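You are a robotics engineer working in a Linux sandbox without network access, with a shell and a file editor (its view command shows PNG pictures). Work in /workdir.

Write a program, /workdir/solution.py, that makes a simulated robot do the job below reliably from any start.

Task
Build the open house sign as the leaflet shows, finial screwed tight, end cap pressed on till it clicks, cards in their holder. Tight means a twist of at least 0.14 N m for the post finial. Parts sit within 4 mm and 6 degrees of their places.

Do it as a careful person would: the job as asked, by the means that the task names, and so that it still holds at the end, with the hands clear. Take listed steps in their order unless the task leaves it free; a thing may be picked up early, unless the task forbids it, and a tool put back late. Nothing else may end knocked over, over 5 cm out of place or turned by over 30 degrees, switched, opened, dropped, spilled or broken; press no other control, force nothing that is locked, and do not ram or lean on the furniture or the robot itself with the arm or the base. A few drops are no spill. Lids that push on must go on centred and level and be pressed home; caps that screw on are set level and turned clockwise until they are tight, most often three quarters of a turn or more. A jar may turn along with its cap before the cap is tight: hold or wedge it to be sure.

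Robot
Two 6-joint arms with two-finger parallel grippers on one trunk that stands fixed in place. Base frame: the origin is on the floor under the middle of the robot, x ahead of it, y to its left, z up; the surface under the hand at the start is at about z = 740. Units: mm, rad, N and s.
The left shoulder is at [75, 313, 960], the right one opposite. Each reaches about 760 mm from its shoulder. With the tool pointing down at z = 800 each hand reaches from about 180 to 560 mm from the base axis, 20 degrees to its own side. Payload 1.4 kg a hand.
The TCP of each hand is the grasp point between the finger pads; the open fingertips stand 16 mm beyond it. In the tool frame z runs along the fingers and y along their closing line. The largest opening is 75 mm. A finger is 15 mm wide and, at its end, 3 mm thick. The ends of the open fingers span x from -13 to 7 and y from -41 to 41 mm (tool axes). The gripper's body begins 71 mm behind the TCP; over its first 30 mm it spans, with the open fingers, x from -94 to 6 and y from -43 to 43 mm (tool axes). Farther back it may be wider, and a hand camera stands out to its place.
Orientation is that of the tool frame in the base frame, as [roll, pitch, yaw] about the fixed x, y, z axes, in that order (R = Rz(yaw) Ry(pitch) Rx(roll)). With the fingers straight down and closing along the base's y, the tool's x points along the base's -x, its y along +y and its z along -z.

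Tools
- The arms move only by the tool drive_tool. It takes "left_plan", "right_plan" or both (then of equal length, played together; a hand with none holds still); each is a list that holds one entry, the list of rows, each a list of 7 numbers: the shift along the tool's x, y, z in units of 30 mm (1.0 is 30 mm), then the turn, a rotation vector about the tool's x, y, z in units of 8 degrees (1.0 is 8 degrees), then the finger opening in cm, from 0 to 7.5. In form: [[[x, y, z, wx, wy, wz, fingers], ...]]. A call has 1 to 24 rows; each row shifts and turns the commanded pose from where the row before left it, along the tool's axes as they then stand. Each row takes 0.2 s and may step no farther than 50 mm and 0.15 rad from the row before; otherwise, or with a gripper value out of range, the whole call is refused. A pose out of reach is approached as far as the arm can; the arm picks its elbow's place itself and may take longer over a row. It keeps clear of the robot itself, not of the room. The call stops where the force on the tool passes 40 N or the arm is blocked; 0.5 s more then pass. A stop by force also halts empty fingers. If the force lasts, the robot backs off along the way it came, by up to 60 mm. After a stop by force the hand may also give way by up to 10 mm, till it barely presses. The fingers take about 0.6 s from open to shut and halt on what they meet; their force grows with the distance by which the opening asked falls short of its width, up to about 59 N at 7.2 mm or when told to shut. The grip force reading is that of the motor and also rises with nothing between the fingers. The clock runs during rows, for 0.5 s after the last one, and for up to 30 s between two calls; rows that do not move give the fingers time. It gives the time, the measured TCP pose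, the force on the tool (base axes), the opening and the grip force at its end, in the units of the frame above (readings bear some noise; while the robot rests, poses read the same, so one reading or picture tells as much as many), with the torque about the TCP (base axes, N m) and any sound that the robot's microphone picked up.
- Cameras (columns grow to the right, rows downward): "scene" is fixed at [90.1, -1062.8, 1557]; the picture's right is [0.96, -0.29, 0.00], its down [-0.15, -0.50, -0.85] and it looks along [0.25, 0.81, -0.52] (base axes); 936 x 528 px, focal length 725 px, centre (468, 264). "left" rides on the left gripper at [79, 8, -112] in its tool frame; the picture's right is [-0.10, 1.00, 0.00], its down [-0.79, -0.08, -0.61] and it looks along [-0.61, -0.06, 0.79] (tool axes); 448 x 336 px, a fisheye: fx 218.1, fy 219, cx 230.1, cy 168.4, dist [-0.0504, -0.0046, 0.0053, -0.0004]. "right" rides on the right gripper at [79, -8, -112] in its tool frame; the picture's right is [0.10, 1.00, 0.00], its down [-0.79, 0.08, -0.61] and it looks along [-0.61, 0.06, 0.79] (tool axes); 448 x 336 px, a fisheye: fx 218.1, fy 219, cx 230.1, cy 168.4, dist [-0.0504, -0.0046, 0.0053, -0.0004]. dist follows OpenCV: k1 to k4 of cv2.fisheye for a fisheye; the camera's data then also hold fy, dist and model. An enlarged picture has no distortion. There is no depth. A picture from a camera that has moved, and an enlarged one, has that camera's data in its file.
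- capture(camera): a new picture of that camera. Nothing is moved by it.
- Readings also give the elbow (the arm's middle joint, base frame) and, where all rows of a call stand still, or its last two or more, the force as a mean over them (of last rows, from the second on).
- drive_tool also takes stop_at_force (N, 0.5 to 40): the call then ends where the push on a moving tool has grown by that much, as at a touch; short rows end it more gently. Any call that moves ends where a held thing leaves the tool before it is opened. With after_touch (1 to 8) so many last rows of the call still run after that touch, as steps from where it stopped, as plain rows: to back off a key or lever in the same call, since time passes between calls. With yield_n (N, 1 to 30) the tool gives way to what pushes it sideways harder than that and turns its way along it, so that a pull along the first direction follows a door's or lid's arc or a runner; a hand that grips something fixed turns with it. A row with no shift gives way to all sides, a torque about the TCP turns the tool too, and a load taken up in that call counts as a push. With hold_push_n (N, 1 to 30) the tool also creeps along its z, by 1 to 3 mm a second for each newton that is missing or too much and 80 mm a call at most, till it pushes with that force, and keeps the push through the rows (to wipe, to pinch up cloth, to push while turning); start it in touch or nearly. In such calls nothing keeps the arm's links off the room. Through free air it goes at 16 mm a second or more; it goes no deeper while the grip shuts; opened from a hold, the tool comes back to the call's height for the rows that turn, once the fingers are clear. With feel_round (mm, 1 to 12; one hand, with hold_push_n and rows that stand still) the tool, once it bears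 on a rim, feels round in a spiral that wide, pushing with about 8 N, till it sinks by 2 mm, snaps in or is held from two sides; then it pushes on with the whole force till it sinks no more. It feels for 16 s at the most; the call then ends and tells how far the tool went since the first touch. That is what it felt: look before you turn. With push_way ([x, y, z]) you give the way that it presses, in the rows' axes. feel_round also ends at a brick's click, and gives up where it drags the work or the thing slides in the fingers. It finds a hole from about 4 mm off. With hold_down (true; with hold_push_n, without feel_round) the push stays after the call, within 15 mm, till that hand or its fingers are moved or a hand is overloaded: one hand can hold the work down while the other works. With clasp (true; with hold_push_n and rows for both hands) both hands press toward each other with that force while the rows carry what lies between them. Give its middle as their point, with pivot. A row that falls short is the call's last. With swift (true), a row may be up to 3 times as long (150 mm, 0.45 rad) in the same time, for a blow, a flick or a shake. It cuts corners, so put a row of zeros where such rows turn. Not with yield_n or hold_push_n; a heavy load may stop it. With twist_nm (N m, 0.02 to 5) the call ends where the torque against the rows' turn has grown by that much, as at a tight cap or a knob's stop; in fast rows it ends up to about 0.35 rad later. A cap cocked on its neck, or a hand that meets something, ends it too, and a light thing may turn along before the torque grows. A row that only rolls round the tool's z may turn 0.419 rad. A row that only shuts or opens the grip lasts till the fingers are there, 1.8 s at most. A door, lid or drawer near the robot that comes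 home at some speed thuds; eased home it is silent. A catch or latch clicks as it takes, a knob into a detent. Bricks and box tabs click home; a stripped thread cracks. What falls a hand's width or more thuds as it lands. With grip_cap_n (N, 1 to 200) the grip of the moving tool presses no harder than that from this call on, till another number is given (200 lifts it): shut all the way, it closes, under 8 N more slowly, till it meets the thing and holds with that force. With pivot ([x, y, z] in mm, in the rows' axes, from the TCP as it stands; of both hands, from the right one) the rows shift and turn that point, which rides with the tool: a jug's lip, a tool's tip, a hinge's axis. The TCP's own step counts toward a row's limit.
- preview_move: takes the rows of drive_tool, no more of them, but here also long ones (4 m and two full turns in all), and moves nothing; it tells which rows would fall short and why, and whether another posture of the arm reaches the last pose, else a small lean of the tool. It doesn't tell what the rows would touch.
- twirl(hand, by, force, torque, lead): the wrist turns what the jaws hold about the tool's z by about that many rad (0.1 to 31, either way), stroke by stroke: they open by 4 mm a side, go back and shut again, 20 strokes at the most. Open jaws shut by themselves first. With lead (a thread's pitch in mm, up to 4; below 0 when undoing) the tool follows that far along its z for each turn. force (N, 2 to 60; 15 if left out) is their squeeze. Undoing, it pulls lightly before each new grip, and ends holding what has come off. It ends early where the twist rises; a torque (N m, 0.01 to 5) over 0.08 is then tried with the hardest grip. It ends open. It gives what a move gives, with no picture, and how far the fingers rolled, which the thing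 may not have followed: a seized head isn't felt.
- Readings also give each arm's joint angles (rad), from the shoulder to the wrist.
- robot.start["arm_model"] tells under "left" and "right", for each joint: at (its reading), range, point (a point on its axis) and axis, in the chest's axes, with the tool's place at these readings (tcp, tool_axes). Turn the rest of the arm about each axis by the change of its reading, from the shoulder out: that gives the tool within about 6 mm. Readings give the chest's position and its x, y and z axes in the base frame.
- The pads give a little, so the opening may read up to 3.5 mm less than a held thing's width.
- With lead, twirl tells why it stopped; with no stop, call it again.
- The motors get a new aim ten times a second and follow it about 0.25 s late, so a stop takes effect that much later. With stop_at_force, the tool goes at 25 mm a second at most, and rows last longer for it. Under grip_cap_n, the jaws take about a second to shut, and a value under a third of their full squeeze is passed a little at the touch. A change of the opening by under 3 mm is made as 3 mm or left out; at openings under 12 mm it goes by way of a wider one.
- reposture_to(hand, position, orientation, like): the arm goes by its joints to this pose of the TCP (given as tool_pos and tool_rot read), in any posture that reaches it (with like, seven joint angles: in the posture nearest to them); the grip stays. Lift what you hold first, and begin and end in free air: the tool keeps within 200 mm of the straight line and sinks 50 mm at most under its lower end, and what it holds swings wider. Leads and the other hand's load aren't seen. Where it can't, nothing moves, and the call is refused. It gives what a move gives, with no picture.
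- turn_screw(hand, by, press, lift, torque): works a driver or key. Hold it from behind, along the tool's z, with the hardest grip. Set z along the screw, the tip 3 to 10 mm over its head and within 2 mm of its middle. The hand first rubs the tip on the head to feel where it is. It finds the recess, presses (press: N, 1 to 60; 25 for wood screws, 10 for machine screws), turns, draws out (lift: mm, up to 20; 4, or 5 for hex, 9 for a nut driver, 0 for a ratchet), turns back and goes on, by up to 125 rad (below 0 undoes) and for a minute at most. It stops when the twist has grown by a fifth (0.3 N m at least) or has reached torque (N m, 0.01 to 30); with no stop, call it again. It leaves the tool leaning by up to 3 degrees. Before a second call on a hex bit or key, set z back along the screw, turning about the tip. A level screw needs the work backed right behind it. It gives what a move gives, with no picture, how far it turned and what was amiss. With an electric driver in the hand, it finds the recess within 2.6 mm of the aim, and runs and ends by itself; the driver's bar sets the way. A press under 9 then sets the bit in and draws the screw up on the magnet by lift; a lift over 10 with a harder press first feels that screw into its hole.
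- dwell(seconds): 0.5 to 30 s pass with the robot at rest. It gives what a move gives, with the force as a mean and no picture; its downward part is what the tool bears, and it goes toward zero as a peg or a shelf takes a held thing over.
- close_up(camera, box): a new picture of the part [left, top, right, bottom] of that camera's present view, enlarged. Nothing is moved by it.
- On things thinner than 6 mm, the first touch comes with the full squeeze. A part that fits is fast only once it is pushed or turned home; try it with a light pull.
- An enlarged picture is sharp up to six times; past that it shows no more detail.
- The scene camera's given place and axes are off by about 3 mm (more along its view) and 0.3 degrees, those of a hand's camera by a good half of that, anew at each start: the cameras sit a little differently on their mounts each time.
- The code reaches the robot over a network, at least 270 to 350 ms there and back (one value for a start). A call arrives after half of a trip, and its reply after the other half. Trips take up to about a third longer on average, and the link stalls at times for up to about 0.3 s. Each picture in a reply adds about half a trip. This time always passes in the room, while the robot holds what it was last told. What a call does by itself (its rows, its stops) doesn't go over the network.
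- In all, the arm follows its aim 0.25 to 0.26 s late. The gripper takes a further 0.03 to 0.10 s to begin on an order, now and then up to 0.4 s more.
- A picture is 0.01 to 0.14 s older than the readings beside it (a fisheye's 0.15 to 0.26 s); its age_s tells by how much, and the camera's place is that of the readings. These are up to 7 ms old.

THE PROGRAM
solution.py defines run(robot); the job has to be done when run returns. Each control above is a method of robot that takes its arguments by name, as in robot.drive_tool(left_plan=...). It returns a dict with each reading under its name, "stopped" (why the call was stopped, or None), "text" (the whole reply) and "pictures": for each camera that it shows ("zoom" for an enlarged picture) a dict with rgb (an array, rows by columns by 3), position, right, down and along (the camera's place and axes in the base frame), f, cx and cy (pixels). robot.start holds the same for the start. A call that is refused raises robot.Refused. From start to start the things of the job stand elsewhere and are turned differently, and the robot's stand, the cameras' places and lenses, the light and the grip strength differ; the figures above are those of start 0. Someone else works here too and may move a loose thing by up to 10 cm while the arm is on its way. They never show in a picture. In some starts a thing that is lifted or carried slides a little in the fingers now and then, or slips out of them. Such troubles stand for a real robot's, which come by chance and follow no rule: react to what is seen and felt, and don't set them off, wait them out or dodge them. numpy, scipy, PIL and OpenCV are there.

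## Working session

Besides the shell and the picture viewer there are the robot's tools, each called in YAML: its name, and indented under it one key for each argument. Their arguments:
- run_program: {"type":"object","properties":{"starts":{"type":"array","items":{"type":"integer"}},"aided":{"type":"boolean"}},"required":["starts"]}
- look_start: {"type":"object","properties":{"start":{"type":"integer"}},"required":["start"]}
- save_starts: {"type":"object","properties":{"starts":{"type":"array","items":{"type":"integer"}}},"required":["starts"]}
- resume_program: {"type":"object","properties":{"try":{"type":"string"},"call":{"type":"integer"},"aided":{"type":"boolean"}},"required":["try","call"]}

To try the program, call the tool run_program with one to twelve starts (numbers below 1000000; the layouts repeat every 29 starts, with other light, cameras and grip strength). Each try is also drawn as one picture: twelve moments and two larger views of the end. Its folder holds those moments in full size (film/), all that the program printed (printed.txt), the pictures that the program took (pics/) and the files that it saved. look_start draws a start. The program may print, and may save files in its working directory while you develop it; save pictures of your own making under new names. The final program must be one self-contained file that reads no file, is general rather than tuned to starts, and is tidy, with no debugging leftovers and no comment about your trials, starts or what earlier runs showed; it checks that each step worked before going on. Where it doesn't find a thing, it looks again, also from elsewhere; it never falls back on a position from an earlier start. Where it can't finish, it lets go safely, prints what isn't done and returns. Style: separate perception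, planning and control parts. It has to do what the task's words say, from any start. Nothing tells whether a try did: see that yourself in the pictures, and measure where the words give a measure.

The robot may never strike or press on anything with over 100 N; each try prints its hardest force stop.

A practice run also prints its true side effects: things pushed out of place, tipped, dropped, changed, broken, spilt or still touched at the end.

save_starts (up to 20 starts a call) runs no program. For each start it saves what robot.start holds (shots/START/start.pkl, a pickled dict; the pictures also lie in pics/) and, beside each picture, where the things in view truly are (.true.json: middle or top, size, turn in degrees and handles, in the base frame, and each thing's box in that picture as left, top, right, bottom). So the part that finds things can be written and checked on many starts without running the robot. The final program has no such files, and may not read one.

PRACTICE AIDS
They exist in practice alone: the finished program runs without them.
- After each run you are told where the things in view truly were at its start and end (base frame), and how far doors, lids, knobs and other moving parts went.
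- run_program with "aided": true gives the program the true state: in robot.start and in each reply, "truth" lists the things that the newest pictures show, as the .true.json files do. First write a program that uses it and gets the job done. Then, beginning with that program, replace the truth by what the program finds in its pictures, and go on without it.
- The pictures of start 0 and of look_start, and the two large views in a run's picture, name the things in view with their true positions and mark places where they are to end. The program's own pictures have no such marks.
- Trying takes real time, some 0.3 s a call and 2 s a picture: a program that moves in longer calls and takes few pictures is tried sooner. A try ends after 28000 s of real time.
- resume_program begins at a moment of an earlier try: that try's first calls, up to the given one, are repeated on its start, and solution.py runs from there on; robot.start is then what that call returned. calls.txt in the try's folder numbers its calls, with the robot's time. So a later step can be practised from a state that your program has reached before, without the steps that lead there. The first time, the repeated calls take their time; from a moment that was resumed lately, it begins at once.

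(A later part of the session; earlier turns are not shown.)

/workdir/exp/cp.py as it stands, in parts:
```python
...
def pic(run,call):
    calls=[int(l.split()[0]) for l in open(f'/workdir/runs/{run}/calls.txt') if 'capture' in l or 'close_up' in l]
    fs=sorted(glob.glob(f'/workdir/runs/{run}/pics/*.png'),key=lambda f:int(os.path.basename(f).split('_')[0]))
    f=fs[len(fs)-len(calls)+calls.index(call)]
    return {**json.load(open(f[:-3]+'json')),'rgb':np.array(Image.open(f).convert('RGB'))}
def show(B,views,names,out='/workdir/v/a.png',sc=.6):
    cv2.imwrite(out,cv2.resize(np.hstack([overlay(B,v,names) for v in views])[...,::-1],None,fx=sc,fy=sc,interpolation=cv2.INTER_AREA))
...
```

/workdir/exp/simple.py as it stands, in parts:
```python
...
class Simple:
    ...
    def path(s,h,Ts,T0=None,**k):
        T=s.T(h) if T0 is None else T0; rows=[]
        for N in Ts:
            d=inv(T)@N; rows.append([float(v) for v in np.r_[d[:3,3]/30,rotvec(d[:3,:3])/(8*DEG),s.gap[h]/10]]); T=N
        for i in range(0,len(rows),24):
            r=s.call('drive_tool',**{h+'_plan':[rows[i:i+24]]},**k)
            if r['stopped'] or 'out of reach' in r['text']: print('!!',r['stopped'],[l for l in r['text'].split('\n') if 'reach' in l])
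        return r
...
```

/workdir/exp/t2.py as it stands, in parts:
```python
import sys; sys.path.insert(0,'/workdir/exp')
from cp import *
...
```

```bash
cd /workdir; grep -E "^(963|971|988) .*fit#" runs/055_start209/trace.txt | cut -c1-80; cat > exp/t3.py <<'E'
import sys; sys.path.insert(0,'/workdir/exp')
from cp import *
run=sys.argv[1]; ims=[]
for c in map(int,sys.argv[2:]):
    try: im=pic(run,c)['rgb']
    except ValueError: continue
    im=cv2.resize(im,None,fx=448/im.shape[1],fy=448/im.shape[1],interpolation=cv2.INTER_AREA); im=np.ascontiguousarray(np.pad(im,((0,448-len(im)),(0,0),(0,0)))); cv2.putText(im,str(c),(5,20),0,.7,(255,255,0),2); ims.append(im)
while len(ims)%4: ims.append(0*ims[0])
cv2.imwrite('/workdir/v/a.png',cv2.resize(np.vstack([np.hstack(ims[k:k+4]) for k in range(0,len(ims),4)])[...,::-1],None,fx=.8,fy=.8,interpolation=cv2.INTER_AREA))
E
python3 exp/t3.py 055_start209 960 961 962 963 985 986 987 988
```

```text
963 2571s fit#307 base++++++++ n933 f62 w56 moved 2.0mm 0.3deg
963 2571s fit#308 cards n351 f80 w68 moved 0.0mm 0.0deg
971 2597s fit#309 base++++++++ n690 f60 w54 moved 1.9mm 0.6deg
971 2597s fit#310 cards n345 f86 w78 moved 0.3mm 0.4deg
988 2633s fit#313 base++++++++ n714 f56 w37 moved 2.6mm 0.9deg
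988 2634s fit#314 cards n346 f86 w78 moved 0.1mm 0.1deg
```

View /workdir/v/a.png

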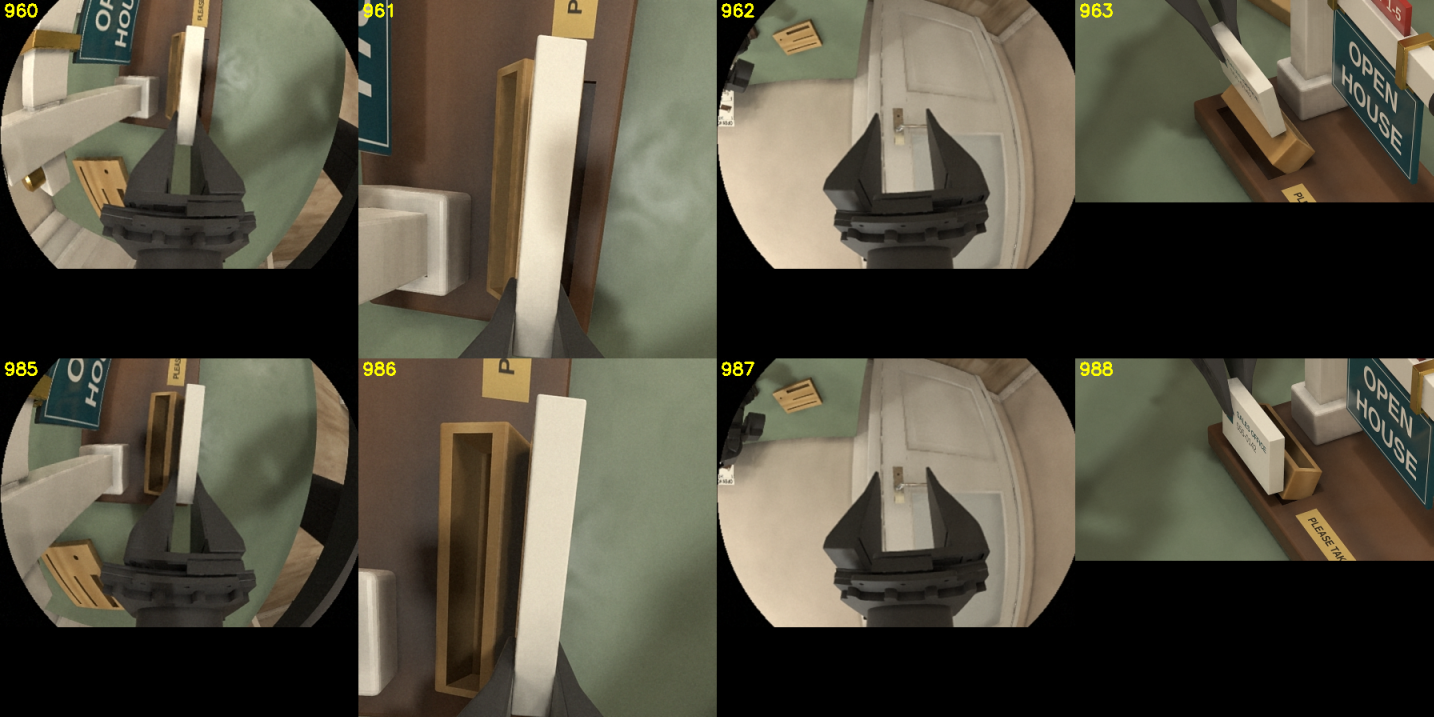

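```bash
cd /workdir; sed -n '900,957p' runs/055_start209/calls.txt | awk '{printf "%s:%s ",$1,substr($4,1,3)}'; python3 exp/t3.py 055_start209 899 903 904 906 910 915 921 927 936 942 950 956
```

```text
900:dri 901:dri 902:dri 903:cap 904:cap 905:clo 906:clo 907:dri 908:dri 909:cap 910:clo 911:dri 912:dri 913:dri 914:cap 915:clo 916:dri 917:dri 918:dri 919:cap 920:clo 921:clo 922:clo 923:dri 924:dri 925:cap 926:clo 927:clo 928:dri 929:dri 930:dri 931:dri 932:dri 933:dri 934:dri 935:cap 936:clo 937:dri 938:cap 939:clo 940:dri 941:dri 942:dri 943:dri 944:cap 945:clo 946:dri 947:dri 948:dri 949:cap 950:clo 951:clo 952:dri 953:cap 954:clo 955:cap 956:clo 957:dri 
```

View /workdir/v/a.png

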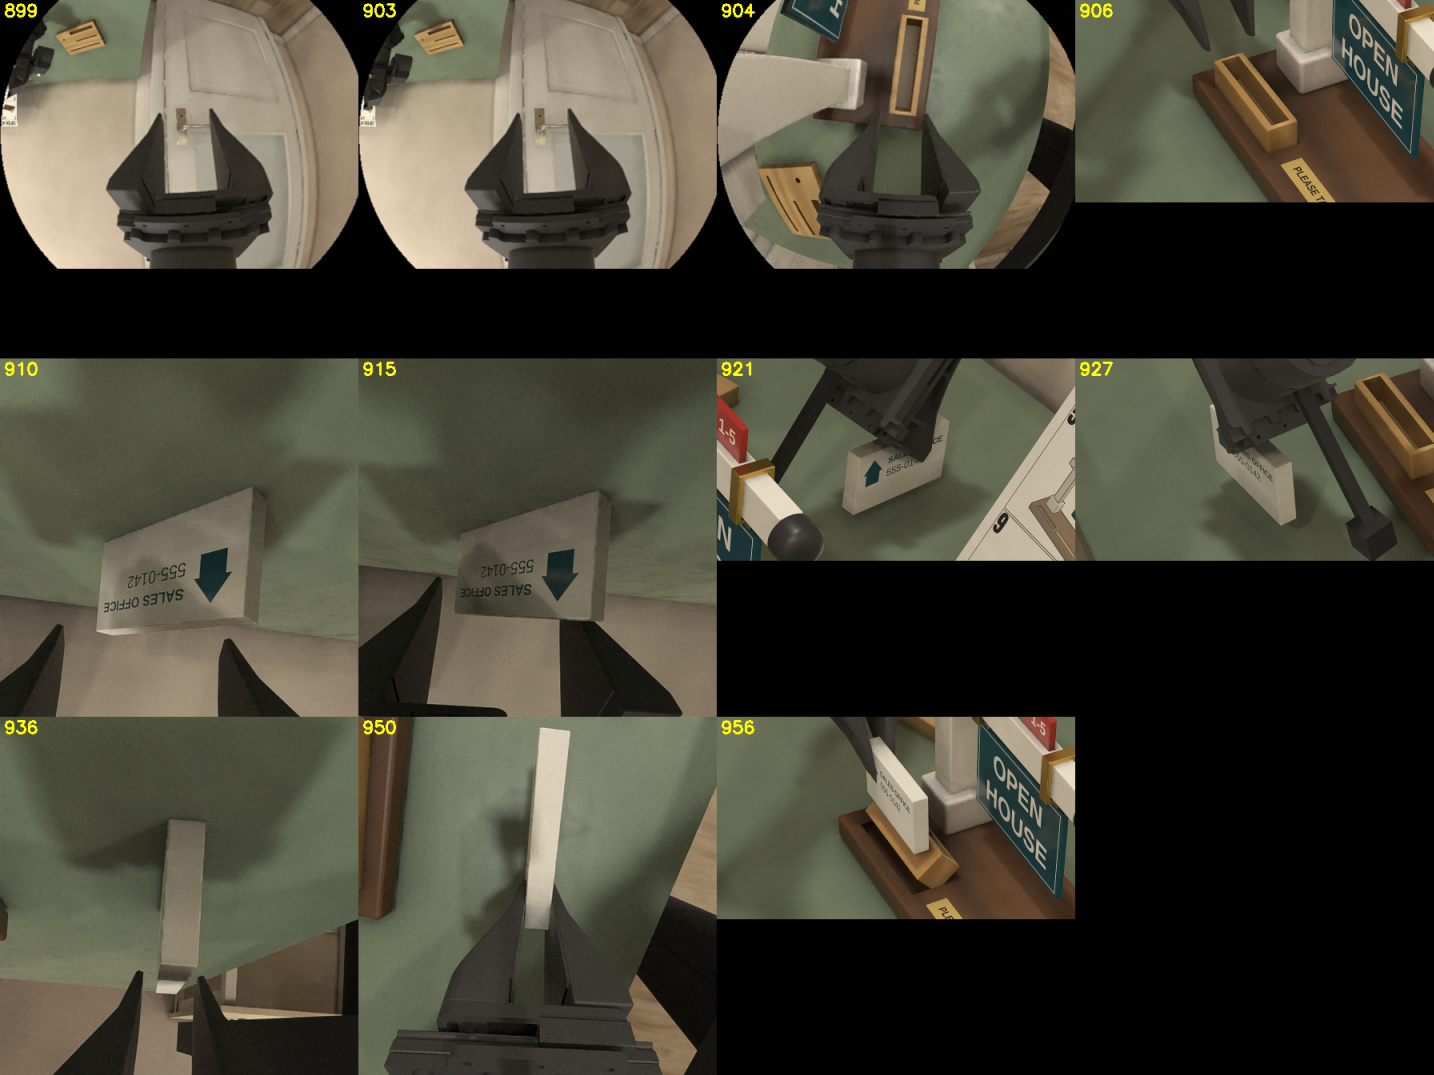

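```bash
cd /workdir; cat src/50_space.py src/52_path.py; grep -E "^95[0-6] " runs/055_start209/trace.txt | cut -c1-150
```

```text
# ======================================================================================
# Planning: free space
# ======================================================================================

AMPLE = 25.0  # clearances are not measured beyond this


def make_hand_skin():
    """Points on the hand, how each moves with the opening, and how far each is from the fingertips."""
    def from_tip(points):
        return norm(points - FINGERTIP * Z)

    skins = [(shape.skin(lambda p: min(3 + 0.17 * from_tip(p), 13 if p[2] > -72 else 40)), side)
             for side, shape in [*FINGERS.items(), (0, PALM), (0, CAMERA_BOOM)]]
    points = np.vstack([skin for skin, _ in skins])
    return points, np.vstack([np.tile(side * Y / 2, (len(skin), 1)) for skin, side in skins]), from_tip(points)


HAND_SKIN, HAND_SLIDE, HAND_LEVERS = make_hand_skin()
LIMB_SKINS = {link: shape.skin(lambda p: 55) for link, shape in LIMBS.items()}
LIMB_SKINS[1] = LIMB_SKINS[1][LIMB_SKINS[1][:, 2] > 150]
SLENDER_SKINS = {part.shape: part.shape.skin(lambda p: 16) for part in PARTS.values() if part.host}


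@functools.cache
def part_skin(name):
    return PARTS[name].shape.skin(lambda p: 12)


class Space:
    """Things to keep clear of, as (shape, pose). Clearances are given for whole stacks of poses."""

    def __init__(self, things):
        self.things = [(shape, inv(frame).astype(np.float32)) for shape, frame in things]
        self.slender = [(SLENDER_SKINS[shape], frame) for shape, frame in things if shape in SLENDER_SKINS]

    def clearance(self, frames, skin, margins=0.0):
        least, margins = np.full(len(frames), AMPLE), np.broadcast_to(margins, len(skin))
        middle = (skin.min(0) + skin.max(0)) / 2
        radius = (norm(skin - middle) + margins).max()
        frames, skin = frames.astype(np.float32), skin.astype(np.float32)
        for shape, back in self.things:
            local = back @ frames
            outside = np.abs(apply(local, [middle])[:, 0] - shape.middle) - (shape.high - shape.middle)
            near = np.flatnonzero((norm(np.maximum(outside, 0)) < radius + least) & (least > -AMPLE))
            if len(near):
                points = local[near, :3, :3] @ skin.T + local[near, :3, 3:]
                outside = np.maximum(points - shape.high[:, None], shape.low[:, None] - points).max(1)
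                which, point = np.nonzero(outside - margins < least[near, None])
                if len(which):
                    np.minimum.at(least, near[which], shape.distance(points[which, :, point]) - margins[point])
        return least

    def of_bulk(self, frames, shape, margin):
        """The clearance of a bulky body from those things that might pass between the points of its skin."""
        body, backs = Space([(shape, pose())]), inv(frames)
        return [body.clearance(backs @ frame, skin, margin) for skin, frame in self.slender]

    def of_hand(self, tools, gap, sway=0.04):
        """The clearance of a hand that may be turned by an angle about its fingertips."""
        return np.min([self.clearance(tools, HAND_SKIN + gap * HAND_SLIDE, sway * HAND_LEVERS),
                       *self.of_bulk(tools, PALM, 100 * sway), *self.of_bulk(tools, CAMERA_BOOM, 140 * sway)], 0)

    def of_limbs(self, frames):
        return np.min([*(self.clearance(frames[link], skin, 8.0) for link, skin in LIMB_SKINS.items()),
                       *self.of_bulk(frames[2], LIMBS[2], 8.0), *self.of_bulk(frames[3], LIMBS[3], 8.0)], 0)

    def of_arm(self, arm, q, gap, load=None):
        """The clearance of a whole arm, also from itself; a load is (part, pose in the tool's frame)."""
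        frames = arm.frames(q)
        found, outermost = [self.of_limbs(frames), self.of_hand(frames[-1], gap)], HAND_SKIN[HAND_SKIN[:, 0] > 60]
        if load:
            carried = apply(load[1], part_skin(load[0]))
            found, outermost = found + [self.clearance(frames[-1], carried)], np.vstack([outermost, carried])
        found += [Space([(LIMBS[k], pose())]).clearance(inv(frames[k]) @ frames[-1], outermost) for k in (1, 2)]
        return np.min(found, 0)


# ======================================================================================
# Planning: paths and viewpoints
# ======================================================================================

MIRRORS = {"left": np.ones(6), "right": np.array([-1, 1, 1, 1, -1, -1])}
PARKED = {side: mirror * (0.35, -0.35, -0.1, 1.35, 0, 0) for side, mirror in MIRRORS.items()}
LOOKOUTS = {side: mirror * [(-0.15, 0.6, -0.35, 1.5, 0.55, 1.65), (-1.0, 0.55, -0.4, 1.2, 0.55, 1.9),
                            (-0.7, -0.05, 0.2, 1.35, 0.2, -0.6)] for side, mirror in MIRRORS.items()}
JOINT_LEVERS = np.array([450, 450, 380, 250, 190, 110])  # about how far the hand goes for a radian of each joint
CLUTTER = Space([(TABLE[0], pose(70 * Z))])              # loose things may have been moved anywhere below this


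def joint_line(start, end, step):
    return np.linspace(start, end, int(norm((end - start) * JOINT_LEVERS) / step) + 2)


def escapes(arm, q, random):
    """Postures that lie on straight ways up and back from a given one."""
    tool = arm.tool(q)
    ways = unit(random.uniform(0.2, 1, (24, 2)) @ [Z, -tool[:3, 2]] + random.normal(0, (1, 1, 0.2), (24, 3)))
    found, room = arm.solve(shifted(tool, np.vstack([step * ways for step in (25, 60, 120, 200)])))
    return found[room > 0.03]


def cheapest_chain(nodes, free):
    """The shortest chain from the first posture to the second whose links are all free, or None."""
    spans = norm((nodes[:, None] - nodes) * JOINT_LEVERS)
    lengths, tried = np.full(spans.shape, np.inf), np.eye(len(nodes), dtype=bool)
    is_sound = functools.cache(lambda a, b: free(joint_line(nodes[a], nodes[b], 8)).all())
    for end in (1, 0) * 4:
        reached = np.isfinite(dijkstra(lengths, indices=end))
        outer = np.flatnonzero(~reached)
        inner = np.where(reached & ~tried, spans, np.inf)[outer].argmin(1)
        outer, inner = (each[~tried[outer, inner]] for each in (outer, inner))
        tried[outer, inner] = tried[inner, outer] = True
        for share in (0.5, 0.1, 0.25, 0.75, 0.04, 0.9, 0.17, 0.37, 0.62):
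            keep = free(nodes[inner] + share * (nodes[outer] - nodes[inner]))
            outer, inner = outer[keep], inner[keep]
        lengths[outer, inner] = lengths[inner, outer] = spans[outer, inner] + 20
        while (before := dijkstra(lengths, indices=1, return_predecessors=True)[1])[0] >= 0:
            chain = [0]
            while chain[-1] != 1 and is_sound(chain[-1], before[chain[-1]]):
                chain.append(before[chain[-1]])
            if chain[-1] == 1:
                return list(nodes[cut_short(chain, is_sound)[1:]])
            lengths[chain[-1], before[chain[-1]]] = lengths[before[chain[-1]], chain[-1]] = np.inf
    return None


def cut_short(chain, is_sound):
    far = max((k for k in range(1, len(chain)) if is_sound(chain[0], chain[k])), default=0)
    return chain[:1] + (cut_short(chain[far:], is_sound) if far else [])


def find_path(arm, space, gap, load, start, goal, rounds=3):
    """Joint waypoints that keep well clear of everything, except close to both ends; None if there are none.

    A load is not swung out wide of the ground between the ends, so that it stays over the table. Each
    round of the search takes less care than the one before.
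    """
    def clearances(q):
        return np.stack([each.of_arm(arm, q, gap, load) for each in (space, CLUTTER)], 1)

    def free(q, care):
        places = arm.tool(q)[:, :3, 3]
        away = norm(places[:, None] - end_places)
        needed = np.minimum((end_clearances - (5 - 4 * care, 6) + care * away[..., None] * (0.1, 0.2)).min(1), (5 + 9 * care, 0))
        wide = (places - np.clip(places, np.minimum(end_places.min(0), 380), end_places.max(0)))[:, :2]
        return (clearances(q) >= needed).all(1) & (care * norm(wide) * bool(load) < 60)

    ends, random = np.array([start, goal]), np.random.default_rng(0)
    end_clearances, end_places = clearances(ends), arm.tool(ends)[:, :3, 3]
    if free(joint_line(start, goal, 8), 1).all():
        return [goal]
    for count, care in ((120, 1), (200, 0.6), (400, 0.2))[:rounds]:
        shares = np.clip(random.uniform(-0.4, 1.4, (count, 1)), 0, 1)
        scales = random.choice((0.08, 0.2, 0.5), (count, 1))
        nodes = start + shares * (goal - start) + scales * random.normal((0, -0.9, -0.4, 0, 0, 0), 0.7, (count, 6))
        nodes = np.vstack([np.clip(nodes, arm.low + 0.05, arm.high - 0.05), *(escapes(arm, end, random) for end in ends)])
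        if chain := cheapest_chain(np.vstack([ends, nodes[free(nodes, care)]]), functools.partial(free, care=care)):
            return chain
    return None


def gazes(mount, eyes, targets, rolls):
    """Tool poses that put a hand's camera at eyes and show targets in the half of its picture free of fingers."""
    ahead = unit(np.asarray(targets, float) - eyes)
    sideways = unit(np.cross(ahead, -X - Z))
    axes = np.stack([np.cross(sideways, ahead), sideways, ahead], -1) @ axis_turns(2, rolls) @ rot(Y * 14 * DEG)
    return pose(eyes, axes) @ pose(-mount[:3, 3])


def is_hidden(spot, eyes, things):
    far = cast([(shape, shifted(frame, -spot)) for shape, frame in things], unit(eyes - spot).reshape(-1, 3))[0]
    return far.reshape(eyes.shape[:-1]) < norm(eyes - spot)


def viewpoints(belief, side, spots, hiding, keep_off, liking, reach=(170, 330)):
    """Joint angles, best first, from which a hand's camera sees spots.

    hiding may hide the spots, keep_off must not be touched, liking rates unit directions toward the camera.
    """
    arm, random, centre = belief.arms[side], np.random.default_rng(1), spots.mean(0)
    ways = unit(random.normal(size=(6000, 3)))
    distances = reach[0] + (reach[1] - reach[0]) * random.exponential(0.6, len(ways))
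    eyes = centre + ways * distances[:, None]
    q, room = arm.solve(gazes(belief.local[f"{side} camera"], eyes, centre, random.uniform(-2.2, 2.2, len(ways))))
    q, ways, distances, eyes = (values[room > 0.08] for values in (q, ways, distances, eyes))
    seen = np.mean([~is_hidden(spot, eyes, hiding) for spot in spots], 0)
    merit = 4 * seen + liking(ways) - distances / 220 - norm((q - belief.q[side]) * JOINT_LEVERS) / 2500
    q = q[np.argsort(-merit)[:300]]
    return q[(Space(keep_off).of_arm(arm, q, WIDEST) >= AMPLE - 3) & (CLUTTER.of_arm(arm, q, WIDEST) > 0)]


951 2552s fit#303 base++++++++ n375 f64 w44 moved 3.2mm 0.3deg
951 2552s fit#304 cards n354 f88 w82 moved 0.7mm 0.4deg
951 2552s held [-0.33  0.17 -0.33  0.26 -0.18  0.08]
951 2552s checkpoint cards take
951 2552s MOVE cards place right 7.76 inf  
952 2556s checkpoint cards lined up
956 2561s fit#305 base++++++++ n807 f58 w48 moved 1.2mm 0.3deg
956 2561s fit#306 cards n344 f87 w80 moved 0.2mm 0.2deg
956 2561s seen -11.0 [-1.24  1.11 -0.  ] [ 0.69  0.06 -0.83]
```

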